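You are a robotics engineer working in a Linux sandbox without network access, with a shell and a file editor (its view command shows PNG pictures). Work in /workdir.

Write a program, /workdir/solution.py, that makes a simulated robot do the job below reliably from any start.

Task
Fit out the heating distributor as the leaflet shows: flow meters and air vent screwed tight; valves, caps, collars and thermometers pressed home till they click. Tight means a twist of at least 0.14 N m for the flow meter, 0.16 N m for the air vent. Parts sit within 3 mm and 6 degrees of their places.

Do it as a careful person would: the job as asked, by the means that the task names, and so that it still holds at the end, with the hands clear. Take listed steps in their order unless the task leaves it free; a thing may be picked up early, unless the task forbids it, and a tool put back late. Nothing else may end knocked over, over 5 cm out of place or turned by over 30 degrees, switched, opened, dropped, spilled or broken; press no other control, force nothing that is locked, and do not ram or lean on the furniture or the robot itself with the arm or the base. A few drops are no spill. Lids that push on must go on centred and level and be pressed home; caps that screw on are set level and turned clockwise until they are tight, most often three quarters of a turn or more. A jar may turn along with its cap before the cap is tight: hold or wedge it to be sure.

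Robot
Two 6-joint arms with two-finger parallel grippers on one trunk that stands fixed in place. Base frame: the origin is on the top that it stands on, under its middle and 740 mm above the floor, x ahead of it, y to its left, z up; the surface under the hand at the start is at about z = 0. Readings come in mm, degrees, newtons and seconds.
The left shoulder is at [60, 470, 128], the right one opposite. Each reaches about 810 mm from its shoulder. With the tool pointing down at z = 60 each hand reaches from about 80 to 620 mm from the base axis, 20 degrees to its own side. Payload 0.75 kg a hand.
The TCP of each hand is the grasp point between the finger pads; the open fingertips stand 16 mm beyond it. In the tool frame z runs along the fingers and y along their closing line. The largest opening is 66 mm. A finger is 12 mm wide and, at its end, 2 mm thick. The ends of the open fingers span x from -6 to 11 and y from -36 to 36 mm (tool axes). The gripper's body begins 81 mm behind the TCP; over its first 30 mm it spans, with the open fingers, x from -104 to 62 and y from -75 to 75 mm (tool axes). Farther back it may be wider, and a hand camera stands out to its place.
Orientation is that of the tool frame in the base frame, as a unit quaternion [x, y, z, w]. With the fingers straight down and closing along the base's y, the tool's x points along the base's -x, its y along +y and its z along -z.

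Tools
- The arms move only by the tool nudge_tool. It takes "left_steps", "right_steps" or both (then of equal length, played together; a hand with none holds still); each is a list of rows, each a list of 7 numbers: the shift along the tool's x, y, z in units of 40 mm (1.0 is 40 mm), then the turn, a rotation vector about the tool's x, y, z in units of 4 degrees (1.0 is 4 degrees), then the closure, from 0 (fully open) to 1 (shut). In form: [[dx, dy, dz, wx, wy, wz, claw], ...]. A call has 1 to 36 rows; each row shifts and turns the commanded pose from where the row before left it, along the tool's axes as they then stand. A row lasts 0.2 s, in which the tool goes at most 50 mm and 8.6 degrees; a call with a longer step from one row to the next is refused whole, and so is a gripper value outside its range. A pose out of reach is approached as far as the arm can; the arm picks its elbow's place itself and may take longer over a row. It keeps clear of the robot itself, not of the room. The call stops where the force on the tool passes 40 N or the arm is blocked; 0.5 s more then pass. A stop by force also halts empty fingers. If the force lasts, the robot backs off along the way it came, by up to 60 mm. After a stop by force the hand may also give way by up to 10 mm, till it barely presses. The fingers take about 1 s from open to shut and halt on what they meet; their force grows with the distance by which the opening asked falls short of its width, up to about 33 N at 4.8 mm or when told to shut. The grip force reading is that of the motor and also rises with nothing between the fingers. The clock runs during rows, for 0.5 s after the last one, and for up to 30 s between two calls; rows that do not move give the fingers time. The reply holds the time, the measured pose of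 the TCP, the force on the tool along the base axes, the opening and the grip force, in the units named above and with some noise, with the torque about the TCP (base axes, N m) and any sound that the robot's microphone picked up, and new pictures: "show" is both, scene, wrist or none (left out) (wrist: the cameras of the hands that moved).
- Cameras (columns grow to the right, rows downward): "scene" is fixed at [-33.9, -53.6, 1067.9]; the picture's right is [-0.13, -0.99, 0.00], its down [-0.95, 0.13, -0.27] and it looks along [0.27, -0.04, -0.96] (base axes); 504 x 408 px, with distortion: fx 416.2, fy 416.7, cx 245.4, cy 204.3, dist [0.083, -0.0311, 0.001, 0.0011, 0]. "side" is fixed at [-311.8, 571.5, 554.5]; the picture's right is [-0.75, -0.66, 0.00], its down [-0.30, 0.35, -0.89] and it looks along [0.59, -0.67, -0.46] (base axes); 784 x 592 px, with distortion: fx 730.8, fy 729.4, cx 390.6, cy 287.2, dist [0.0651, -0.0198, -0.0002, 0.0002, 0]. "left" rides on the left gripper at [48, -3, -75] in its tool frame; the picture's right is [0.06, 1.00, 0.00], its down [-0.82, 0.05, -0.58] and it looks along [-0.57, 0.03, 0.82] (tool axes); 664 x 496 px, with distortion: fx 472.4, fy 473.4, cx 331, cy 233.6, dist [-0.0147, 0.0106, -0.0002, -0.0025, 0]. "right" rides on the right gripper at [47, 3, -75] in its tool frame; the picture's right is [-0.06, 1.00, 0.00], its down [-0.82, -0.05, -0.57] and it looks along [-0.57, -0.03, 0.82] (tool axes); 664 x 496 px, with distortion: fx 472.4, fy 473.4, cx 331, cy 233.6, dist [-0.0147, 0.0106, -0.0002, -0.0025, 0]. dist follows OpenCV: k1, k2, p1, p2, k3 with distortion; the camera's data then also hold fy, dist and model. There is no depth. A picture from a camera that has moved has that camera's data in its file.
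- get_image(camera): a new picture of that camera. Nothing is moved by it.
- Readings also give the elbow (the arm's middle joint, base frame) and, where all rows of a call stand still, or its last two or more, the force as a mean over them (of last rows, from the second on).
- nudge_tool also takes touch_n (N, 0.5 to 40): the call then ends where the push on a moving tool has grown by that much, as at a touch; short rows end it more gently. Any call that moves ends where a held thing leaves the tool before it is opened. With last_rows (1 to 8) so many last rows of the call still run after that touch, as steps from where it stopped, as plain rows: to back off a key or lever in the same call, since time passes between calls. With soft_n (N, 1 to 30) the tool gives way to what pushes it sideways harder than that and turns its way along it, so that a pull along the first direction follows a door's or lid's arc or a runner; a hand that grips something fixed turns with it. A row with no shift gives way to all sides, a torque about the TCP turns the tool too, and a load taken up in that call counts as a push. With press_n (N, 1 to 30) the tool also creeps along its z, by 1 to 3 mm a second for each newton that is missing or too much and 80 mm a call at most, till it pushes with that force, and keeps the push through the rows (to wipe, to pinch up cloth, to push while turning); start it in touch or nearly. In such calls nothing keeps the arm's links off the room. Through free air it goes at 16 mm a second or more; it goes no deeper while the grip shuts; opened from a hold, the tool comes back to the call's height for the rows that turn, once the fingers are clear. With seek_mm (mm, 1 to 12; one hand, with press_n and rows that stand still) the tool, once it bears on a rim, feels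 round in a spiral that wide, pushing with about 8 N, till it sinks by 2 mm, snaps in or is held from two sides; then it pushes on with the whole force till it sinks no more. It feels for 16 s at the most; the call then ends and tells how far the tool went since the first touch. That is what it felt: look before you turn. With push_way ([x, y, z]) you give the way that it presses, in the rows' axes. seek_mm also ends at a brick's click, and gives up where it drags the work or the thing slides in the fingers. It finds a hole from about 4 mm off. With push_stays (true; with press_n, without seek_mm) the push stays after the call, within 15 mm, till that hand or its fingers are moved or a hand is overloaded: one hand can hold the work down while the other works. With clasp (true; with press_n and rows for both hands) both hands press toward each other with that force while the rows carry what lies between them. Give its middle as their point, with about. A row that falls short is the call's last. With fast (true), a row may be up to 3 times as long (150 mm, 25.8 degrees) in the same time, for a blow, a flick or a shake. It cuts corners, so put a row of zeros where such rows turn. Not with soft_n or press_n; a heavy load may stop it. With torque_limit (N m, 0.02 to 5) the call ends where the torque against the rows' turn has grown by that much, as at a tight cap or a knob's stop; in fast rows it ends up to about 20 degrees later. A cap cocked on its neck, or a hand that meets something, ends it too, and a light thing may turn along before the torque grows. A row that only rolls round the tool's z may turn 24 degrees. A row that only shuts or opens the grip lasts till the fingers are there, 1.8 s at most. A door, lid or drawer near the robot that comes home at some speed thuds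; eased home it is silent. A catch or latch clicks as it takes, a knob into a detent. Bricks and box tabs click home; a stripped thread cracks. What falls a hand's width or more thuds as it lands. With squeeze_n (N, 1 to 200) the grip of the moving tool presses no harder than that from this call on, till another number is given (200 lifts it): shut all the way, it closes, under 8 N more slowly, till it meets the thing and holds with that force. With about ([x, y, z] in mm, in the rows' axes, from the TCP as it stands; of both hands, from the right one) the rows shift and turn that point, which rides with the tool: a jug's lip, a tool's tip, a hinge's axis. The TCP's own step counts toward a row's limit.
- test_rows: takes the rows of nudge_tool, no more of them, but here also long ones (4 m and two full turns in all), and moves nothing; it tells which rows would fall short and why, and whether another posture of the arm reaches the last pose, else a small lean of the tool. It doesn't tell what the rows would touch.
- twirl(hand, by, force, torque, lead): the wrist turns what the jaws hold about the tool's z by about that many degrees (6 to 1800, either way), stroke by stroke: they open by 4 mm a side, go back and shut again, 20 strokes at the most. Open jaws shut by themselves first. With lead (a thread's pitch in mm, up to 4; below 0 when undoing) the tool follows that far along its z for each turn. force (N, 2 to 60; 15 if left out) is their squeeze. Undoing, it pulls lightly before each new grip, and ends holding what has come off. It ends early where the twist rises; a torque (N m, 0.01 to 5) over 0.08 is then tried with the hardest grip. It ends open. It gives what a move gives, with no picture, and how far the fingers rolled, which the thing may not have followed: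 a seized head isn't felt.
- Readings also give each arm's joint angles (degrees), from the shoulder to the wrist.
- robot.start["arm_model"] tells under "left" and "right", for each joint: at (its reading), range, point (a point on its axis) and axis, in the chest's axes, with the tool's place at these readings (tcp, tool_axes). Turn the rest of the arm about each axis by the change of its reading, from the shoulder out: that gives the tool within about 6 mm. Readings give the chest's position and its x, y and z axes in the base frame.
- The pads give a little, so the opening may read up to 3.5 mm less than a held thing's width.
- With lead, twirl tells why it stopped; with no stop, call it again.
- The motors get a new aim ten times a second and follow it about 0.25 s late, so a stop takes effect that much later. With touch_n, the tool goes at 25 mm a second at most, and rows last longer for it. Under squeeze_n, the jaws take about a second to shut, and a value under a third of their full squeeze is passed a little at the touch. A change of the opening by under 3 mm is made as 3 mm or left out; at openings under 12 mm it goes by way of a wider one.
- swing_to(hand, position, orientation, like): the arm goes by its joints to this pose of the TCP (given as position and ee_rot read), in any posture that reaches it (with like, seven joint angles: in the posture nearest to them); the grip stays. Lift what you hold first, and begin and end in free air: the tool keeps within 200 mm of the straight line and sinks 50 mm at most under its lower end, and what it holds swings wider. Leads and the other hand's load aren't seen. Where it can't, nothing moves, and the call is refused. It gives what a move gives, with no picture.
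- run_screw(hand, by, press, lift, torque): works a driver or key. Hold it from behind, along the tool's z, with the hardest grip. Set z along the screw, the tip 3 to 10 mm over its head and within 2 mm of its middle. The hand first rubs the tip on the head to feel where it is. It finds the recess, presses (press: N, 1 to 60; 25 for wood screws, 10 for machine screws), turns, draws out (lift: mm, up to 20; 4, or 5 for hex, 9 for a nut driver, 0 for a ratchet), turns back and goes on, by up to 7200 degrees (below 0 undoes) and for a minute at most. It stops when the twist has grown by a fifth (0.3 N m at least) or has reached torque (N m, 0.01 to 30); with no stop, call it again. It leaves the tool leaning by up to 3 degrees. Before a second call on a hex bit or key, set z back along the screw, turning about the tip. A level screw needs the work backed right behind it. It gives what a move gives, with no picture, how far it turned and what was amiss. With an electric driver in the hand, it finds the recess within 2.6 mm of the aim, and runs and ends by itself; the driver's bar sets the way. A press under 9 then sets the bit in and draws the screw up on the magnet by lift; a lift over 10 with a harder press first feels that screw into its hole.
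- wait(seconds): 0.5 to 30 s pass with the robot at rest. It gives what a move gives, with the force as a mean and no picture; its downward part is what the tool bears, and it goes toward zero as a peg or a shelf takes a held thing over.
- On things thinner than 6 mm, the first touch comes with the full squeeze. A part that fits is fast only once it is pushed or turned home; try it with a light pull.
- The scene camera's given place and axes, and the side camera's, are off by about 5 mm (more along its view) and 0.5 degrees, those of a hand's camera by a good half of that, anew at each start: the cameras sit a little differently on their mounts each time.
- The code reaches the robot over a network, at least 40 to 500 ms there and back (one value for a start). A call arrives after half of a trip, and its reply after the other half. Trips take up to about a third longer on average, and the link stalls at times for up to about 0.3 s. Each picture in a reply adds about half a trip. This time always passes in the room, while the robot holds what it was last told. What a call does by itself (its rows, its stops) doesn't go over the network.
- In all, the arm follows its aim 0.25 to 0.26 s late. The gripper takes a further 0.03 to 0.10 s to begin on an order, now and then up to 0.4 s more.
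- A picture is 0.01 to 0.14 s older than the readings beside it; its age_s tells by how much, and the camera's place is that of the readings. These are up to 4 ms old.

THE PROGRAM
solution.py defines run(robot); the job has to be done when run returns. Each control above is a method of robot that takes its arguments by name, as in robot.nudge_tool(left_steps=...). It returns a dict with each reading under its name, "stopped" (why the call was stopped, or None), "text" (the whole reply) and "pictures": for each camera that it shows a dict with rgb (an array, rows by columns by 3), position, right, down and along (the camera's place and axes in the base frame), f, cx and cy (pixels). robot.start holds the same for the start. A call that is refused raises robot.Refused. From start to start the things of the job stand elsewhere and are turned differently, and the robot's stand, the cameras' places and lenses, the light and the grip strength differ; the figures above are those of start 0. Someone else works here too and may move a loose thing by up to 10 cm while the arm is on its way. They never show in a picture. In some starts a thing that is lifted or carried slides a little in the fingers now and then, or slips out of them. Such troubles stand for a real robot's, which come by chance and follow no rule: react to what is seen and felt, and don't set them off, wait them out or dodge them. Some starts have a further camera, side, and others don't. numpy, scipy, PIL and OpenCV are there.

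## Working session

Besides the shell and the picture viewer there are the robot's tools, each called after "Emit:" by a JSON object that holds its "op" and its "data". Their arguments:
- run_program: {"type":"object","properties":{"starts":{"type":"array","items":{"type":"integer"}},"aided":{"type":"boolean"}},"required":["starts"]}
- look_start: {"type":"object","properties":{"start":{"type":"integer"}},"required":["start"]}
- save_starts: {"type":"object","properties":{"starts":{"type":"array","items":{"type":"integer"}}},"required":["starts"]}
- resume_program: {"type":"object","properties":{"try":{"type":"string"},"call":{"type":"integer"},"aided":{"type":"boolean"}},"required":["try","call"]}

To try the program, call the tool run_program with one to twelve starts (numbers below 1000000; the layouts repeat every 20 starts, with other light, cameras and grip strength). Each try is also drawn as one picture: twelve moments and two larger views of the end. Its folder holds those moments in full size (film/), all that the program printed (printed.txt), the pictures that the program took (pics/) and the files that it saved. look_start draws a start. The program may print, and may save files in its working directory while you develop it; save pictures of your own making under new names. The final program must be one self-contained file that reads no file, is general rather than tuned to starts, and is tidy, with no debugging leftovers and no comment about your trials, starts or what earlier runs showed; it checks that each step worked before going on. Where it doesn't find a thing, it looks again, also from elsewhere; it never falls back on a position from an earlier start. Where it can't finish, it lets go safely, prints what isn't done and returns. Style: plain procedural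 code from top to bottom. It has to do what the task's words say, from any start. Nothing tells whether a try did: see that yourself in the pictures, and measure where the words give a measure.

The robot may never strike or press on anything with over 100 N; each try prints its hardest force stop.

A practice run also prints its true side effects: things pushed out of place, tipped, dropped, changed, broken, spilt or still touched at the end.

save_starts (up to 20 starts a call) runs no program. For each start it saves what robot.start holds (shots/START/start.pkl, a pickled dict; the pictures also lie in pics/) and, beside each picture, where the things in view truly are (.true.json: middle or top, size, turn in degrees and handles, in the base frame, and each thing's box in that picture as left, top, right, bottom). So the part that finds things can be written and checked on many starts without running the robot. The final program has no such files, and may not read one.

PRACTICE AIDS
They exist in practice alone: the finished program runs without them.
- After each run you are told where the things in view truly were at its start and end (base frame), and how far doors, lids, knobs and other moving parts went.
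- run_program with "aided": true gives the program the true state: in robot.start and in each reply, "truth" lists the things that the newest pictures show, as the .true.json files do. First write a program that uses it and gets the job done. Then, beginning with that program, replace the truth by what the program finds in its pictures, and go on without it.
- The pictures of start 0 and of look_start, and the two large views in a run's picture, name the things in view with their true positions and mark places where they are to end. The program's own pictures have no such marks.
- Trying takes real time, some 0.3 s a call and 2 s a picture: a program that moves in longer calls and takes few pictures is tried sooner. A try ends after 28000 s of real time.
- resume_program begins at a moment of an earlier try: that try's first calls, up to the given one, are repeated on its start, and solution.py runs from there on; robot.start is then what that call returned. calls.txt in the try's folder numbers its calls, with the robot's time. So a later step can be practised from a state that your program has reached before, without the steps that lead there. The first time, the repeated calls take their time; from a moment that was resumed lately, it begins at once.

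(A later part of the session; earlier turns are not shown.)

```bash
cd /workdir && cat src/a_head.py src/b_geom.py src/c_shapes.py src/d_arm.py
```

```text
"""Fits out the heating distributor in the order of its leaflet.

The hand cameras find the distributor and calibrate both arms against it. Each part is then found,
picked, measured in the fingers, set into its seat, screwed or pressed home, and checked.
Lengths are in mm, forces in N, joint angles in radians and other angles in degrees.
"""
from itertools import product
from types import SimpleNamespace as Record

import cv2
import numpy as np
from scipy.optimize import least_squares
from scipy.spatial import ConvexHull
from scipy.spatial.transform import Rotation

UP = np.array([0.0, 0.0, 1.0])
RANDOM = np.random.default_rng(0)


class Setback(Exception):
    """A step did not go as planned, and is worth another try."""


class Failure(Exception):
    """The job cannot be finished."""


# ---------------------------------------------------------------- poses

def pose(position=(0, 0, 0), turn=(0, 0, 0)):
    """A 4 x 4 pose from a position and a rotation vector."""
    T = np.eye(4)
    T[:3, :3] = cv2.Rodrigues(np.radians(turn, dtype=float))[0]
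    T[:3, 3] = position
    return T


def inverse(T):
    out = np.eye(4)
    out[:3, :3] = T[:3, :3].T
    out[:3, 3] = -T[:3, :3].T @ T[:3, 3]
    return out


def apply(T, points):
    return np.asarray(points) @ T[:3, :3].T + T[:3, 3]


def raised(T, height):
    return pose((0, 0, height)) @ T


def along(T, distance):
    """The pose T shifted along its own z."""
    return T @ pose((0, 0, distance))


def difference(A, B):
    """The shift and the turn, in the outer frame's axes, that lead from pose A to pose B."""
    return np.r_[B[:3, 3] - A[:3, 3], Rotation.from_matrix(B[:3, :3] @ A[:3, :3].T).as_rotvec(degrees=True)]


def moved(T, by):
    """The pose T shifted by by[:3] and turned about its own origin by by[3:], in the outer frame's axes."""
    out = pose(turn=by[3:]) @ T
    out[:3, 3] = T[:3, 3] + by[:3]
    return out


def length(v):
    return np.linalg.norm(v, axis=-1)


def unit(v):
    return v / np.maximum(length(v), 1e-9)[..., None]


def angle_between(a, b):
    return np.degrees(np.arccos(np.clip(a @ b, -1, 1)))


def bearing(v):
    return np.degrees(np.arctan2(v[1], v[0]))


def leaning(position, yaw, tilt):
    """A pose whose z leans from the vertical by tilt toward the direction yaw."""
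    return pose(position, (0, 0, yaw)) @ pose(turn=(0, tilt, 0))


def hand_pose(position, yaw, tilt=0):
    """Fingers down and the camera looking toward yaw; a positive tilt lowers the camera's side."""
    return leaning(position, yaw, 180 - tilt)


def ramp(value, low, high):
    return np.clip((value - low) / (high - low), 0, 1)


# ---------------------------------------------------------------- shapes

PLAIN, BRASS, RED, BLUE, BLACK, WHITE = range(6)


def shape(name, solids, rings, lines=(), marks=()):
    """Solids are upright cylinders (x, y, bottom, top, radius, colour) and marks are flat ones that only
    give a colour. Rings (x, y, z, radius) and lines (two points each) are the edges seen in pictures."""
    solids = np.array(solids, float).reshape(-1, 6)
    return Record(name=name, solids=solids, rings=np.array(rings, float).reshape(-1, 4),
                  lines=np.array(lines, float).reshape(-1, 2, 3),
                  painted=np.vstack([solids, np.reshape(marks, (-1, 6))]))


def turned(name, solids, rings, marks=(), grip=(0, 0)):
    """A shape that is round about its z. It is given from its foot up, and its origin is its middle.
    The fingers take it between the two heights of grip."""
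    half = solids[-1][1] / 2
    solids, marks = ([(0, 0, low - half, high - half, *rest) for low, high, *rest in rows] for rows in (solids, marks))
    made = shape(name, solids, [(0, 0, z - half, radius) for z, radius in rings], marks=marks)
    made.half, made.width, made.grip = half, 2 * made.solids[:, 4].max(), np.subtract(grip, half)
    made.bare, made.nest = made, None
    return made


def thermometer(name, colour):
    return turned(name, [(0, 21.6, 3.7, PLAIN), (21.6, 31.6, 17.9, colour), (31.6, 33, 14, WHITE)],
                  [(0, 3.7), (21.6, 17.9), (31.6, 17.9), (33, 14)], grip=(21.6, 31.6))


def nest(height, radius, bore):
    return turned("nest", [(0, height, radius, BLACK)], [(0, radius), (height, radius), (height, bore)],
                  [(height, height + 0.1, bore, PLAIN)])


def joined(body, part, offset):
    """A shape with a part added to it."""
    shift = np.array([*offset, offset[2], 0, 0])
    marks = np.vstack([body.painted[len(body.solids):], part.painted[len(part.solids):] + shift])
    return shape(body.name, np.vstack([body.solids, part.solids + shift]),
                 np.vstack([body.rings, part.rings + (*offset, 0)]), body.lines, marks)


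def nested(part, ring, lift):
    """A part as it stands in its nest, with its foot that far over the tray."""
    down = ring.half - part.half - lift
    made = shape(part.name, np.vstack([ring.solids + (0, 0, down, down, 0, 0), part.solids]),
                 np.vstack([ring.rings[:2] + (0, 0, down, 0), part.rings]), marks=part.painted[len(part.solids):])
    made.half, made.bare, made.nest = part.half + lift, part, ring
    return made


FLOW_METER = turned("flow meter", [(0, 10, 7.85, BRASS), (10, 22, 13.4, BLACK), (22, 62, 7.5, PLAIN)],
                    [(0, 6.85), (1, 7.85), (10, 7.85), (10, 13.4), (22, 13.4), (22, 7.5), (33, 7.5), (39, 7.5),
                     (45, 7.5), (51, 7.5), (57, 7.5), (62, 7.2)], [(22, 22.1, 13.4, PLAIN)], grip=(10, 22))
AIR_VENT = turned("air vent", [(0, 10, 5.7, BRASS), (10, 20, 9.5, BRASS), (20, 50, 14.9, BRASS), (50, 53, 13, BRASS),
                               (53, 61, 4.45, BLACK)],
                  [(0, 5.7), (20, 14.9), (50, 14.9), (53, 13), (53, 4.45), (61, 4.45)], grip=(27, 50))
COLLAR = turned("collar", [(0, 12, 16.9, RED)], [(0, 16.75), (0, 14), (12, 16.9), (12, 8.1)],
                [(12, 12.1, 8.1, PLAIN), (-0.1, 0, 8.1, PLAIN)], grip=(0.5, 12))
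VALVE = turned("valve insert", [(0, 18, 8.85, BRASS), (18, 28, 11.45, BRASS), (28, 34, 1.95, PLAIN)],
               [(0, 7.7), (5.2, 8.85), (6.7, 8.85), (11.2, 8.85), (12.7, 8.85), (18, 11.45), (28, 11.45), (34, 1.95)],
               grip=(18, 28))
CAP = turned("cap", [(0, 24.7, 16.2, BLUE), (24.7, 27, 14, BLUE)], [(0, 16.2), (0, 13.4), (24.7, 16), (27, 14)],
             grip=(5, 24.7))
RED_THERMOMETER = thermometer("red thermometer", RED)
BLUE_THERMOMETER = thermometer("blue thermometer", BLUE)
for part in (FLOW_METER, AIR_VENT, COLLAR, VALVE, CAP, RED_THERMOMETER, BLUE_THERMOMETER):
    part.tray = "left" if part.name in ("valve insert", "cap", "blue thermometer") else "right"
METER_NEST, VENT_NEST = nest(12, 12.7, 9.2), nest(12, 11, 7.5)
VALVE_NEST, STEM_NEST = nest(8, 13.7, 10.3), nest(22, 8.3, 5)

# The ways in which things rest on a tray: shape, tilt, height of the middle, the colours that give them away,
# and how far the match has to exceed that of a more usual way.
RESTS = [(nested(FLOW_METER, METER_NEST, 2), 0, 33, [BLACK], 0),
         (FLOW_METER, 99, 12, [BRASS, BLACK], 0), (FLOW_METER, 87, 15, [BRASS], 0),
         (FLOW_METER, 74, 19, [BRASS], 0.05), (FLOW_METER, 110, 17, [BRASS], 0.05),
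         (nested(AIR_VENT, VENT_NEST, 2), 0, 33, [BRASS], 0), (AIR_VENT, 90, 15, [BRASS], 0.05),
         (nested(VALVE, VALVE_NEST, 0), 0, 17.5, [BRASS, BLACK], 0), (VALVE, 81, 12, [BRASS], 0),
         (VALVE, 0, 17, [BRASS], 0.05), (VALVE, 150, 16, [BRASS], 0.1),
         (METER_NEST, 0, 6, [BLACK], 0.1), (VALVE_NEST, 0, 4, [BLACK], 0.1),
         (COLLAR, 0, 6, [RED], 0), (COLLAR, 90, 17, [RED], 0.1), (COLLAR, 180, 6, [RED], 0.08),
         (CAP, 0, 13.5, [BLUE], 0), (CAP, 90, 16, [BLUE], 0.05), (CAP, 180, 13.5, [BLUE], 0.15)]
for dial, tint in ((RED_THERMOMETER, RED), (BLUE_THERMOMETER, BLUE)):
    RESTS += [(nested(dial, STEM_NEST, 2), 0, 19, [tint], 0), (dial, 56, 12, [tint], 0.05), (dial, 90, 18, [tint], 0.05),
              (dial, 180, 16.5, [tint], 0.2)]

TRAY_FLOOR = 4
TRAY_SIZE = np.array([118.5, 131])      # from its middle
TRAY_RIMS = np.array([[(-118.5, -131, 0), (-114, 131, 12)], [(114, -131, 0), (118.5, 131, 12)],
                      [(-118.5, -131, 0), (118.5, -126.5, 12)], [(-118.5, 126.5, 0), (118.5, 131, 12)]])
TRAY_NESTS = {"left": [(0, 0), (0, 78), (0, -78), (70, 0)], "right": [(0, 0), (0, 78), (0, -78), (70, 78), (70, -78)]}

BAR_TOP = 73
MIDDLE = 85                 # height of the distributor's origin, which lies between its middle sockets
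FLOW_BAR, RETURN_BAR = 40, -40
CIRCUITS, WELL_END, VENT_END = (56, 0, -56), 112, -112


def distributor():
    solids, rings, lines, marks = [], [], [], []
    sockets = [(FLOW_BAR, y, 8.5, [(84, 13.45)]) for y in CIRCUITS]
    sockets += [(RETURN_BAR, y, 9.35, [(85.2, 15.9), (90, 13)]) for y in CIRCUITS]
    sockets += [(x, WELL_END, 4.25, [(94, 8.95)]) for x in (FLOW_BAR, RETURN_BAR)]
    sockets += [(FLOW_BAR, VENT_END, 6.4, [(84, 10.9)])]
    for x, y, bore, steps in sockets:
        low = BAR_TOP - MIDDLE
        rings.append((x, y, low, steps[0][1]))
        for top, radius in steps:
            solids.append((x, y, low, top - MIDDLE, radius, BRASS))
            low = top - MIDDLE
            rings.append((x, y, low, radius))
        rings.append((x, y, low, bore))
        marks.append((x, y, low, low + 0.1, bore, PLAIN))
    for x, colour in ((FLOW_BAR, RED), (RETURN_BAR, BLUE)):
        z = BAR_TOP - MIDDLE
        corners = [(x - 8.95, 73.5, z), (x + 8.95, 73.5, z), (x + 8.95, 99.5, z), (x - 8.95, 99.5, z)]
        lines += list(zip(corners, corners[1:] + corners[:1]))
        marks += [(x, y, z, z + 0.1, 8.7, colour) for y in (82.4, 90.6)]
    return shape("distributor", solids, rings, lines, marks)


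DISTRIBUTOR = distributor()

# The hand in the tool frame. A finger is given by sections: z, x from and to, y from and to beyond half the gap.
FINGER = np.array([(17, -1.3, 10.2, 0, 2.2), (0, -8, 13, 1, 9.5), (-31, -20.5, 22, 4, 24.5),
                   (-48, -27, 32, 5, 29), (-72, -20, 23, 7, 28)])
FINGER_EDGES = np.array([[(10.2, 0, 17), (-1.3, 0, 17)], [(-1.3, 0, 17), (-18.4, 4.6, -30)],
                         [(9.9, 5.8, 9), (15.9, 17.9, -20)]])
PALM = np.array([[(-34, -76, -105), (32, 76, -72)], [(32, -14, -112), (62, 14, -67)],
                 [(-115, -24, -145), (-30, 24, -94)], [(-38, -38, -235), (38, 38, -105)]])
WIDEST = 66


def both_sides(points, gap):
    """Points on one finger, placed on both fingers at that opening."""
    points = points + (0, gap / 2, 0)
    return np.concatenate([points, points * (1, -1, 1)])


def thing(kind, at):
    return Record(shape=kind, pose=at)


# ---------------------------------------------------------------- arms

AXES = np.degrees([(0, 0, 1), (0, 1, 0), (0, 1, 0), (0, 0, 1), (0, 1, 0), (0, 0, 1)])
FRICTION = np.radians([0.14, 0.35, 0.2, 0.12, 0.14, 0.18])   # lag of each joint behind its command
DRAG = np.radians([0, 0.075, 0.055, 0.1, 0.25, 0])           # further lag for each N m of gravity
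SAG = np.radians([0, 0.15, 0.045, 0.3, 0.3, 0])              # how far each N m of gravity pulls a joint along
COMPLIANCE = np.radians([0, 0.216, 0.252, 0, 1.54, 0])       # how far a command lies ahead for each N m that it pushes
LOWEST = np.radians([-150, -80, 16, -140, 14, -165])
HIGHEST = np.radians([150, 75, 158, 140, 120, 165])


def make_arm(robot, side):
    model = robot.start["arm_model"][side]
    shoulder, elbow, wrist = np.array(model["point"])[[1, 3, 5]]
    links = [0, length(elbow - shoulder), length(wrist - elbow), 0, length(model["tcp"] - wrist), 0]
    arm = Record(side=side, shoulder=shoulder + robot.start["chest position"], links=links,
                 errors=np.zeros(19), sense=np.zeros(6), claw=0.0, held=None, parked=False, clicks=0)
    read(arm, robot.start)
    arm.aim = arm.q + lead(arm, arm.q)
    picture = robot.start["pictures"][side]
    lens = pose(picture["position"])
    lens[:3, :3] = Rotation.from_matrix(np.transpose([picture[k] for k in ("right", "down", "along")])).as_matrix()
    arm.drawn_mount = inverse(frames(arm, arm.q)[-1]) @ lens
    return arm


def frames(arm, q):
    """The pose at each joint, from the waist out; the last one is the tool's."""
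    T, out = pose(arm.shoulder), []
    for angle, axis, link in zip(q, AXES, arm.links):
        T = T @ pose(turn=axis * angle)
        out.append(T)
        T = T.copy()
        T[:3, 3] += link * T[:3, 2]
    return out


def joints(arm, T):
    """The joint angles that give the tool this pose; a pose out of reach gives a straight elbow."""
    _, upper, fore, _, hand, _ = arm.links
    wrist = T[:3, 3] - hand * T[:3, 2] - arm.shoulder
    span = length(wrist)
    waist = np.arctan2(wrist[1], wrist[0])
    bend = np.arccos(np.clip((span ** 2 - upper ** 2 - fore ** 2) / (2 * upper * fore), -1, 1))
    lean = np.arccos(wrist[2] / span) - np.arctan2(fore * np.sin(bend), upper + fore * np.cos(bend))
    R = leaning((0, 0, 0), np.degrees(waist), np.degrees(lean + bend))[:3, :3].T @ T[:3, :3]
    return np.array([waist, lean, bend, np.arctan2(R[1, 2], R[0, 2]), np.arccos(np.clip(R[2, 2], -1, 1)),
                     np.arctan2(R[2, 1], -R[2, 0])])


def within_limits(q):
    return bool(np.all((q > LOWEST) & (q < HIGHEST)))


def leverage(links, point):
    """The torque on each joint (N m) of one newton that pulls a point down."""
    return -1e-3 * np.cross(links[np.arange(6), :3, AXES.argmax(1)], point - links[:, :3, 3])[:, 2]


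def gravity(arm, q):
    """The torque of the arm's weight on each joint."""
    links = np.array(frames(arm, q))
    return 9.81 * (leverage(links, links[4, :3, 3]) + 0.9 * leverage(links, along(links[5], -90)[:3, 3]))


def lead(arm, q):
    """How far the command has to lie ahead of joints that last moved in the sense arm.sense."""
    load = gravity(arm, q)
    return arm.sense * (FRICTION + DRAG * np.abs(load)) - SAG * load


def misreading(arm, q):
    """True joint angles less those that are read: a fixed part, and a part that grows with the load."""
    return np.radians(arm.errors[:6] + np.r_[0, arm.errors[6:10], 0] * gravity(arm, q))


def tool(arm, q=None):
    """Where the tool truly is at these joint readings."""
    q = arm.q if q is None else q
    return pose(arm.errors[10:13]) @ frames(arm, q + misreading(arm, q))[-1]


def mount(arm):
    """The hand camera's pose in the tool frame."""
    return moved(arm.drawn_mount, arm.errors[13:19])


def readings_for(arm, T):
    """The joint readings at which the tool truly has this pose."""
    q = joints(arm, pose(-arm.errors[10:13]) @ T)
    return q - misreading(arm, q - misreading(arm, q))


def read(arm, reply):
    T = pose(reply[arm.side + "_position"])
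    T[:3, :3] = Rotation.from_quat(reply[arm.side + "_ee_rot"]).as_matrix()
    arm.q, arm.gap = joints(arm, T), reply[arm.side + "_finger_gap"]
    arm.twist = -T[:3, 2] @ reply[arm.side + "_moment"]


def send(robot, arm, steps, **options):
    """Play steps (shift and turn along the tool's axes) with the present closure."""
    rows = [[*map(float, np.divide(step, (40, 40, 40, 4, 4, 4))), arm.claw] for step in steps]
    reply = robot.nudge_tool(**{arm.side + "_steps": rows}, **options)
    read(arm, reply)
    arm.parked = False
    arm.clicks += "snap" in reply.get("heard", "")
    if reply["stopped"]:
        arm.sense = np.zeros(6)
        arm.aim = arm.q + lead(arm, arm.q)
    return reply


def steer(robot, arm, aims, show="none", **options):
    """Command these joint angles one after the other, each in as few rows as it takes."""
    poses = [frames(arm, arm.aim)[-1]]
    for before, aim in zip([arm.aim, *aims], aims):
        step = difference(poses[-1], frames(arm, aim)[-1])
        rows = int(max(length(step[:3]) / 46, length(step[3:]) / 8)) + 1
        poses += [frames(arm, q)[-1] for q in np.linspace(before, aim, rows + 1)[1:]]
    steps = [difference(np.eye(4), inverse(A) @ B) for A, B in zip(poses, poses[1:])]
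    arm.aim = aims[-1]
    for first in range(0, len(steps), 36):
        reply = send(robot, arm, steps[first:first + 36], show=show if first + 36 >= len(steps) else "none", **options)
        if reply["stopped"]:
            break
    return reply


def follow(robot, arm, path, free=True, **options):
    """Lead the joints through these readings. After a move in free air the lag is known anew."""
    aims, before = [], arm.q
    for q in path:
        moving = np.abs(q - before) > np.radians(0.06)
        arm.sense, before = np.where(moving, np.sign(q - before), arm.sense), np.where(moving, q, before)
        aims.append(q + lead(arm, q))
    reply = steer(robot, arm, aims, **options)
    if free and not reply["stopped"]:
        arm.aim = arm.q + lead(arm, arm.q)
    return reply


def relax(robot, arm):
    """Take the strain out of the joints where they stand."""
    arm.sense = np.zeros(6)
    steer(robot, arm, list(np.linspace(arm.aim, arm.q + lead(arm, arm.q), 3)[1:]))


def joint_line(arm, start, end, pace=26):
    """Evenly turning joints, eased at both ends, with the tool going at most pace mm a row."""
    poses = [frames(arm, q)[-1] for q in np.linspace(start, end, 7)]
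    steps = np.array([difference(A, B) for A, B in zip(poses, poses[1:])])
    rows = 6 * max(length(steps[:, :3]).max() / pace, length(steps[:, 3:]).max() / 6.5)
    count = int(np.ceil(rows)) + 2
    speeds = np.minimum(1, (np.minimum(np.arange(count), np.arange(count)[::-1]) + 1) / 3)
    return list(start + (np.cumsum(speeds) / speeds.sum())[:, None] * (end - start))


def straight_line(arm, start, end, pace):
    """The joint readings that take the tool straight from one pose to another."""
    step = difference(start, end)
    count = max(1, int(np.ceil(max(length(step[:3]) / pace, length(step[3:]) / 4))))
    return [readings_for(arm, moved(start, step * (k + 1) / count)) for k in range(count)]


def unhindered(reply):
    if reply["stopped"]:
        raise Setback("the arm was stopped: " + reply["stopped"])
    return reply


def glide(robot, arm, goal, pace=8, **options):
    return unhindered(follow(robot, arm, straight_line(arm, tool(arm), goal, pace), **options))


def run_up(arm, goal, onward):
    """Readings that end just short of a pose, with each joint's friction taken up for the move that follows."""
    q = readings_for(arm, goal)
    sense = np.where(readings_for(arm, onward) > q - 1e-3, 1, -1)
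    return [q - sense * share * np.radians([0.5, 0.4, 0.5, 0.8, 0.8, 0.8]) for share in (1, 0.7, 0.4, 0.4, 0.4)]


def dipped(arm, q, depth):
    """Joint readings with the tool that much lower, by a turn of the shoulder alone."""
    return q + np.eye(6)[1] * depth / length((tool(arm, q)[:3, 3] - arm.shoulder)[:2])


def dip(robot, arm, depth, pace=6):
    arm.aim = arm.q + lead(arm, arm.q)
    path = np.linspace(arm.q, dipped(arm, arm.q, depth), int(abs(depth) / pace) + 3)[1:]
    return unhindered(follow(robot, arm, list(path)))


def open_to(arm, gap):
    """Set the opening that the fingers take in the next move."""
    arm.claw = float(np.clip(1 - gap / WIDEST, 0, 1))


def set_gap(robot, arm, gap, **options):
    open_to(arm, gap)
    return send(robot, arm, np.zeros((1, 6)), **options)
```

```bash
cd /workdir && cat src/e_vision.py src/f_room.py
```

```text
# ---------------------------------------------------------------- pictures

FAINT_EDGE = 0.1
BLURS = np.geomspace(4, 1.5, 5)
NUDGES = np.array([(x, y, 0, 0, 0, 0) for x, y in product(range(-12, 13, 3), repeat=2)], float)
GLARE = 0.8         # how much white counts as brass on a polished part


def look(robot, arm):
    return view_in(arm, send(robot, arm, np.zeros((1, 6)), show="wrist"))


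def view_in(arm, reply):
    """The picture of the hand's camera in a reply, with the posture at which it was taken."""
    return make_view(arm, reply["pictures"][arm.side])


def make_view(arm, picture):
    K = np.array([[picture["f"], 0, picture["cx"]], [0, picture.get("fy", picture["f"]), picture["cy"]], [0, 0, 1]])
    lens = np.array(picture.get("dist", np.zeros(5)), float)
    rgb = blurred(cv2.undistort(np.ascontiguousarray(picture["rgb"]), K, lens).astype(np.float32), 0.7) + 14
    opponents = np.float32([(0.33, 0.33, 0.33), (0.65, 0.65, -1.3), (1.3, -1.3, 0)])
    dx, dy = (cv2.Sobel(rgb, cv2.CV_32F, *order, scale=0.25) / blurred(rgb, 5) @ opponents.T for order in ((1, 0), (0, 1)))
    doubled = np.dstack([(dx * dx - dy * dy).sum(2), (2 * dx * dy).sum(2)])      # each edge's direction, as twice its angle
    grain, light = doubled / (length(doubled)[..., None] + FAINT_EDGE ** 2), np.log(rgb).mean(2)
    return Record(arm=arm, q=arm.q, gap=arm.gap, K=K, light=light, dx=dx, dy=dy, colours=colour_maps(rgb, light),
                  grains=[blurred(grain, blur) for blur in BLURS])


def blurred(image, sigma):
    return cv2.GaussianBlur(image, (0, 0), sigma)


def colour_maps(rgb, light):
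    """For each colour, how surely each pixel has it."""
    r, g, b = np.moveaxis(np.log(rgb), 2, 0)
    usual = np.percentile(light, 70)
    colours = np.zeros((6,) + light.shape, np.float32)
    colours[BRASS] = ramp(2 * g - r - b, 0.22, 0.42) * ramp(r - b, 0.3, 0.5)
    colours[RED] = ramp(r - g - np.abs(g - b), 0.2, 0.4)
    colours[BLUE] = ramp(2 * b - r - g, 0.52, 0.78)
    grey = 1 - colours.max(0)
    colours[BLACK] = grey * ramp(usual - light, 0.4, 0.6)
    colours[WHITE] = grey * ramp(light - usual, 0.05, 0.25) * ramp(np.abs(r - b), 0.4, 0.25)
    return colours


def camera(view):
    return tool(view.arm, view.q) @ mount(view.arm)


def project(view, eye, points):
    local = (points - eye[:3, 3]) @ eye[:3, :3]
    return local[..., :2] / np.maximum(local[..., 2:], 1) * view.K[[0, 1], [0, 1]] + view.K[:2, 2]


def sample(image, pixels):
    """The image at these pixels, and zero beyond its border."""
    flat = pixels.reshape(-1, 2).astype(np.float32)
    padded = np.vstack([flat, np.zeros((512 - len(flat) % 512, 2), np.float32)]).reshape(-1, 512, 2)
    values = cv2.remap(image, padded, None, cv2.INTER_LINEAR)
    return values.reshape(-1, *image.shape[2:])[:len(flat)].reshape(pixels.shape[:-1] + image.shape[2:])


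def entries(solids, source, targets, inset=0.0):
    """At what share of the way from the source to each target each solid is entered (inf if it is missed)."""
    way = (targets - source)[:, None] + 1e-9
    offset = source[:2] - solids[:, :2]
    a, b = (way[..., :2] ** 2).sum(-1), (offset * way[..., :2]).sum(-1)
    root = np.sqrt(np.maximum(b * b - a * ((offset ** 2).sum(-1) - (solids[:, 4] - inset) ** 2), 0))
    ends = (solids[:, 2] + inset - source[2]) / way[..., 2], (solids[:, 3] - inset - source[2]) / way[..., 2]
    enter = np.maximum((-b - root) / a, np.minimum(*ends))
    return np.where((np.minimum((-b + root) / a, np.maximum(*ends)) > enter) & (enter > 0), enter, np.inf)


def finger_faces():
    corners = [(x, y, z) for z, x0, x1, y0, y1 in FINGER[:4] for x in (x0, x1) for y in (y0, y1)]
    return ConvexHull(corners).equations


FINGER_FACES = finger_faces()


def in_sight(view, eye, points, things):
    """Which points lie in the picture and behind neither a finger nor one of the things."""
    pixels = project(view, eye, points)
    seen = np.all((pixels > 6) & (pixels < np.subtract(view.light.shape[::-1], 7)), axis=1)
    for other in things:
        inward = inverse(other.pose)
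        shares = entries(other.shape.solids, apply(inward, eye[:3, 3]), apply(inward, points), 0.3)
        seen &= shares.min(1, initial=np.inf) > 1
    to_tool = mount(view.arm) @ inverse(eye)
    for flip in ((1, 1, 1), (1, -1, 1)):
        source, targets = (apply(to_tool, p) * flip - (0, view.gap / 2, 0) for p in (eye[:3, 3], points))
        outside = FINGER_FACES[:, :3] @ source + FINGER_FACES[:, 3] - 0.8
        rate = (targets - source) @ FINGER_FACES[:, :3].T + 1e-9
        crossing = -outside / rate
        seen &= np.where(rate < 0, crossing, 0).max(1) > np.minimum(np.where(rate > 0, crossing, 1).min(1), 1)
    return seen


def outline(item, eye):
    """Points on a thing's edges and on its contour as seen from the eye, and the edges' directions there."""
    source = apply(inverse(item.pose), eye[:3, 3])
    points, ways, lines = [], [], list(item.shape.lines)
    for x, y, z, radius in item.shape.rings:
        angles = np.linspace(0, 2 * np.pi, int(8 + 2.5 * radius), endpoint=False)
        points.append(np.c_[x + radius * np.cos(angles), y + radius * np.sin(angles), np.full_like(angles, z)])
        ways.append(np.c_[-np.sin(angles), np.cos(angles), 0 * angles])
    for x, y, low, high, radius, _ in item.shape.solids:
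        away = source[:2] - (x, y)
        if length(away) > radius and high - low > 3:
            for angle in np.arctan2(away[1], away[0]) + np.arccos(radius / length(away)) * np.array([1, -1]):
                lines.append([(x + radius * np.cos(angle), y + radius * np.sin(angle), z) for z in (low, high)])
    for start, end in np.array(lines).reshape(-1, 2, 3):
        points.append(np.linspace(start, end, int(length(end - start) / 2) + 3)[1:-1])
        ways.append(np.tile(unit(end - start), (len(points[-1]), 1)))
    return apply(item.pose, np.vstack(points)), np.vstack(ways) @ item.pose[:3, :3].T


def visible_edges(view, eye, item, others):
    """The visible edge points of a thing, and the edges' normals in the picture."""
    points, ways = outline(item, eye)
    seen = in_sight(view, eye, points, [item] + others)
    return points[seen], normals(view, eye, points[seen], ways[seen])


def normals(view, eye, points, ways):
    return unit(project(view, eye, points + 0.1 * ways) - project(view, eye, points))[:, ::-1] * (1, -1)


def patches(view, eye, item, others):
    """Points that show each of a thing's colours, and points just beside it that should not, with weights."""
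    inward, painted = inverse(item.pose), item.shape.painted
    source = apply(inward, eye[:3, 3])
    sizes = painted[:, 4] * (2 * painted[:, 4] + painted[:, 3] - painted[:, 2])
    chosen = painted[RANDOM.choice(len(painted), 500, p=sizes / sizes.sum())]
    angles, radii = RANDOM.uniform(0, 2 * np.pi, 500), (chosen[:, 4] + 6) * np.sqrt(RANDOM.random(500))
    targets = np.c_[chosen[:, 0] + radii * np.cos(angles), chosen[:, 1] + radii * np.sin(angles),
                    RANDOM.uniform(chosen[:, 2] - 6, chosen[:, 3] + 6)]
    shares = entries(painted, source, targets)
    hit = np.isfinite(shares.min(1))
    points = apply(item.pose, source + np.where(hit, shares.min(1), 1)[:, None] * (targets - source))
    shown = np.where(hit, painted[shares.argmin(1), 5], PLAIN).astype(int)
    seen = in_sight(view, eye, points, others)
    weights = np.zeros((500, 6), np.float32)
    for colour in set(shown[seen]) - {PLAIN}:
        inside, beside = seen & (shown == colour), seen & ~hit
        share = np.sqrt(inside.sum())
        weights[inside, colour] = share / inside.sum()
        weights[beside, colour] = -0.7 * share / max(beside.sum(), 1)
    weights /= max(weights[weights > 0].sum(), 1e-6)
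    weights[:, WHITE] += GLARE * np.maximum(weights[:, BRASS], 0) * (item.shape.name == "valve insert")
    used = weights.any(1)
    return points[used], weights[used]


def displaced(points, centre, changes):
    """The points under each of many changes of pose about a centre."""
    turns = Rotation.from_rotvec(changes[:, 3:], degrees=True).as_matrix()
    return (points - centre) @ turns.transpose(0, 2, 1) + (centre + changes[:, None, :3])


def colour_match(view, eye, points, weights):
    pixels = project(view, eye, points)
    return sum(sample(view.colours[colour], pixels) @ weights[:, colour]
               for colour in np.flatnonzero(weights.any(0))) + np.zeros(points.shape[:-2])


def hunt(view, item, others, spread, rounds):
    """Move a thing to where colours and edges fit best nearby. The spread is a 6 x 6 root of its covariance."""
    eye, scope = camera(view), spread
    for level in np.linspace(0, len(BLURS) - 1, rounds).round().astype(int):
        changes, centre = np.vstack([np.zeros(6), RANDOM.normal(size=(300, 6)) @ scope.T]), item.pose[:3, 3]
        points, weights = patches(view, eye, item, others)
        scores = colour_match(view, eye, displaced(points, centre, changes), weights)
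        points, across = (part[::2] for part in visible_edges(view, eye, item, others))
        doubled = np.c_[across[:, 0] ** 2 - across[:, 1] ** 2, 2 * across[:, 0] * across[:, 1]]
        found = sample(view.grains[level], project(view, eye, displaced(points, centre, changes)))
        scores += BLURS[level] / 2 * (found * doubled).sum((1, 2)) / (len(points) + 10)
        best = changes[np.argsort(-scores)[:20]]
        item.pose = moved(item.pose, best[:10].mean(0))
        scope = np.linalg.cholesky(0.7 * np.cov(best.T) + 0.25 * scope @ scope.T + 1e-6 * np.eye(6))


def nearest_edges(view, pixels, across, reach):
    """How far along each normal the nearest plain edge lies, and how much that is worth."""
    steps = np.arange(-int(2.5 * reach) - 2, int(2.5 * reach) + 3)
    beside = np.array([-1.5, 0, 1.5])[:, None, None, None] * (across[:, ::-1] * (1, -1))[:, None]
    lines = pixels[:, None] + steps[:, None] * across[:, None] + beside
    slope = length(sample(view.dx, lines).mean(0) * across[:, None, :1] + sample(view.dy, lines).mean(0) * across[:, None, 1:])
    before, here, after = slope[:, :-2], slope[:, 1:-1], slope[:, 2:]
    worth = (here >= before) * (here > after) * here ** 2 / (here ** 2 + FAINT_EDGE ** 2) * (0.7 + 0.3 * here / (here + 0.3))
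    best = np.arange(len(pixels)), (worth * np.exp(-steps[1:-1] ** 2 / (2 * reach ** 2))).argmax(1)
    peak = np.clip(0.5 * (before - after)[best] / np.minimum((before - 2 * here + after)[best], -1e-6), -1, 1)
    offsets = steps[1:-1][best[1]] + peak
    return offsets, worth[best] / (1 + (offsets / (0.6 * reach)) ** 2)


def snap(view, edges, at, expected, spread, reach=3.0):
    """Refine a pose on the edges that edges(eye, pose) gives. The answer holds the pose, how well
    the edges fit (0 to 1), and what the picture tells about the pose."""
    eye, prior = camera(view), np.linalg.inv(spread @ spread.T)
    for width in np.geomspace(reach, 1.5, 8):
        points, across = edges(eye, at)
        pixels = project(view, eye, points)
        offsets, worth = nearest_edges(view, pixels, across, width)
        rates = ((project(view, eye, displaced(points, at[:3, 3], np.eye(6) * 0.01)) - pixels) * across).sum(2) * 100
        information, pull = (rates * worth) @ rates.T / 4, (rates * worth) @ offsets / 4
        at = moved(at, np.linalg.solve(information + prior, pull - prior @ difference(expected, at)))
    return Record(pose=at, quality=worth.sum() / (len(worth) + 3), information=information)


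def fit(view, item, others, expected, spread, reach=3.0):
    return snap(view, lambda eye, at: visible_edges(view, eye, thing(item.shape, at), others), item.pose, expected, spread, reach)


def best_nudge(view, eye, item, others, nudges):
    """How well a thing's colours show, at best, when it is shifted a little; and the pose for that."""
    points, weights = patches(view, eye, item, others)
    scores = colour_match(view, eye, displaced(points, item.pose[:3, 3], nudges), weights)
    return scores.max(), moved(item.pose, nudges[scores.argmax()])


def refit(view, item, others, spread, tries=6):
    """Find a thing again near where it was, from several guesses. The answer tells whether it is truly there."""
    results = []
    for count in range(tries):
        guess = thing(item.shape, moved(item.pose, spread @ RANDOM.normal(size=6) * (count > 0)))
        hunt(view, guess, others, spread * (0.5 if count else 1), 5)
        found = fit(view, guess, others, item.pose, spread)
        colour = best_nudge(view, camera(view), thing(item.shape, found.pose), others, NUDGES / 12)[0]
        surprise = length(np.linalg.solve(spread, difference(item.pose, found.pose)))
        results.append((found.quality + 0.2 * colour - 0.002 * surprise ** 2, found.pose, found.quality, colour))
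    _, item.pose, item.quality, item.colour = max(results, key=lambda result: result[0])
    return item.quality > 0.27 and item.colour > 0.3


def spread_of(shift, turn, axes=np.eye(4)):
    """Standard deviations along and about the axes of a pose, as a root of their covariance."""
    return np.kron(np.eye(2), axes[:3, :3]) * np.r_[np.broadcast_to(shift, 3), np.broadcast_to(turn, 3)]


# ---------------------------------------------------------------- keeping clear

# Boxes (low and high corner) that the hands stay out of: round the robot's trunk, behind the trays, and the bars.
ROOM = np.array([[(-200, -70, 0), (70, 70, 900)], [(475, -900, 0), (900, 900, 420)]])
BARS = np.array([[(-60, -156, -90), (60, 156, BAR_TOP - MIDDLE)], [(-80, -100, -90), (80, 100, 6 - MIDDLE)]])
WALL_CORNER = np.array([(435, -900, 0), (900, -445, 900)])       # its y is reckoned from the middle of the bench
ARM_BASE = shape("arm base", [(0, 0, -128, 90, 115, PLAIN)], [])


def finger_points():
    heights = np.r_[17, 14, 10:-73:-6]
    x0, x1, y0, y1 = (np.interp(-heights, -FINGER[:, 0], column) for column in FINGER.T[1:])
    return np.vstack([np.c_[x0 + share * (x1 - x0), y, heights] for share in np.linspace(0, 1, 4) for y in (y0, y1)])


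def palm_points():
    points = []
    for low, high in PALM:
        grid = np.array(list(product(*(np.linspace(a, b, int((b - a) / 13) + 2) for a, b in zip(low, high)))))
        points.append(grid[np.any((grid == low) | (grid == high), axis=1)])
    return np.vstack(points)


FINGER_POINTS, PALM_POINTS = finger_points(), palm_points()


def rim_points(item, levels=2):
    """Points round each solid of a thing, at so many heights."""
    angles = np.linspace(0, 2 * np.pi, 10, endpoint=False)
    return apply(item.pose, [(x + radius * np.cos(a), y + radius * np.sin(a), z) for x, y, low, high, radius, _
                             in item.shape.solids for z in np.linspace(low, high, levels) for a in angles])


def outside_by(excess):
    return length(np.maximum(excess, 0)) + np.minimum(excess.max(-1), 0)


def box_distance(boxes, points):
    return outside_by(np.maximum(boxes[:, 0] - points[:, None], points[:, None] - boxes[:, 1])).min(1)


def thing_distance(item, points):
    local, solids = apply(inverse(item.pose), points)[:, None], item.shape.solids
    sideways = length(local[..., :2] - solids[:, :2]) - solids[:, 4]
    lengthways = np.maximum(solids[:, 2] - local[..., 2], local[..., 2] - solids[:, 3])
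    return outside_by(np.stack([sideways, lengthways], -1)).min(1)


def floor_at(world, point):
    """The height of the tray or the bench under a point."""
    on_tray = any(np.all(np.abs(apply(inverse(tray), point)[:2]) < TRAY_SIZE) for tray in world.trays.values())
    return TRAY_FLOOR if on_tray else 0


def distance_to_room(world, points, spared=(), floor=TRAY_FLOOR):
    """How far each point is from the nearest obstacle; small things count only nearby."""
    gaps = np.minimum(points[:, 2] - floor, box_distance(np.vstack([ROOM, [WALL_CORNER + (0, world.middle, 0)]]), points))
    for arm in world.arms:
        gaps = np.minimum(gaps, thing_distance(thing(ARM_BASE, pose(arm.shoulder)), points))

    def count(near, distance):
        if near.any():
            gaps[near] = np.minimum(gaps[near], distance(points[near]))

    beside_bars = box_distance(BARS[:1], apply(inverse(world.distributor.pose), points))
    count(beside_bars < 120, lambda some: box_distance(BARS, apply(inverse(world.distributor.pose), some)))
    count(beside_bars < 95, lambda some: thing_distance(world.distributor, some))
    for tray in world.trays.values():
        count(points[:, 2] < 40, lambda some: box_distance(TRAY_RIMS, apply(inverse(tray), some)))
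    for item in world.things:
        if not any(item is other for other in spared):
            count(length(points - item.pose[:3, 3]) < item.shape.half + 45, lambda some: thing_distance(item, some))
    return gaps


def clearance(world, hand, gap, held=None, spared=(), floor=TRAY_FLOOR):
    """The room to spare round the hand and what it holds. Points far from the fingertips need more of it."""
    points = np.vstack([both_sides(FINGER_POINTS, gap), PALM_POINTS] + ([rim_points(held, 4)] if held else []))
    return (distance_to_room(world, apply(hand, points), spared, floor) - 0.04 * np.maximum(-points[:, 2], 0)).min()


def route(world, arm, start, end):
    """A free way by the joints, with the arm lifted and drawn in as much as it needs, or None."""
    def room(q):
        return clearance(world, tool(arm, q), max(arm.gap, WIDEST * (1 - arm.claw)), arm.held)

    def is_open(first, last, needed):
        return all(room(q) >= needed for q in joint_line(arm, first, last, 14)[1:-1])

    def detours(q):
        needed = min(room(q) - 2, 12)
        lifts = [q + np.radians([0, -back, bend, 0, 0, 0]) for back, bend in ((7, 0), (15, 0), (28, 8), (45, 25), (60, 45))]
        return [(q, needed)] + [(lift, 12) for lift in lifts if lift[1] > LOWEST[1] and lift[2] < HIGHEST[2]]

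    ups, downs = detours(start), detours(end)
    for i, k in sorted(product(range(len(ups)), range(len(downs))), key=sum):
        legs = [(start, ups[i][0], ups[0][1])] * (i > 0) + [(ups[i][0], downs[k][0], min(ups[i][1], downs[k][1]))]
        legs += [(downs[k][0], end, downs[0][1])] * (k > 0)
        if all(is_open(*leg) for leg in legs):
            return [q for first, last, _ in legs for q in joint_line(arm, first, last)]
    return None


def park(robot, world, arm):
    """Take an arm out of the way, over its own side of the bench."""
    if not arm.parked:
        path = route(world, arm, arm.q, readings_for(arm, hand_pose(arm.shoulder + (230, 0, 110), 0)))
        if path is None:
            raise Setback("no free way back")
        unhindered(follow(robot, arm, path))
        arm.parked = True


def make_way(robot, world, arm):
    for other in world.arms:
        if other is not arm:
            park(robot, world, other)


def arrive(robot, world, arm, goal, onward):
    """Travel to a pose, ready to go on toward another, and take a picture there."""
    make_way(robot, world, arm)
    ending = run_up(arm, goal, onward)
    path = route(world, arm, arm.q, ending[0]) if within_limits(ending[0]) else None
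    if path is None:
        raise Setback("no free way")
    return view_in(arm, unhindered(follow(robot, arm, path + ending[1:], show="wrist")))


def strain(arm, hand):
    """How awkward a pose is for the arm: near its full reach, far wound up, or with its wrist nearly straight
    or bent so far that it trembles."""
    q = joints(arm, hand)
    if not within_limits(q):
        return np.inf
    _, _, bend, roll, pitch, twist = np.degrees(q)
    wrist = 3 * ramp(-pitch, -35, -14) ** 2 + ramp(pitch, 60, 90) + (roll / 150) ** 2 + (twist / 170) ** 4
    return 6 * ramp(-bend, -55, -15) ** 2 + wrist


def looking_at(point, distance, yaw, tilt):
    """The hand's pose from which a point shows just beyond the open fingertips."""
    return hand_pose(point, yaw, tilt) @ pose(-np.array((48, 0, -75)) - distance * np.array((-0.47, 0, 0.88)))


def view_from(robot, world, arm, point, distance, turn=0, tilt=0, margin=15):
    """Look at a point, as nearly as is safe with this tilt and this turn from the arm's own direction."""
    make_way(robot, world, arm)
    outward = bearing(point - arm.shoulder)
    offers = [(looking_at(point, distance + back, outward + turn + more_turn, tilt + more_tilt),
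               (more_turn / 40) ** 2 + (more_tilt / 15) ** 2 + back / 20)
              for back, more_turn, more_tilt in product((0, 30, 70), range(-160, 181, 20), range(-30, 31, 10))]
    for cost, hand in sorted(((cost + strain(arm, hand), hand) for hand, cost in offers), key=lambda offer: offer[0]):
        if np.isfinite(cost) and clearance(world, hand, WIDEST, arm.held) > margin:
            path = route(world, arm, arm.q, readings_for(arm, hand))
            if path is not None:
                return view_in(arm, unhindered(follow(robot, arm, path + path[-1:] * 2, show="wrist")))
    raise Setback("no place to look from")
```

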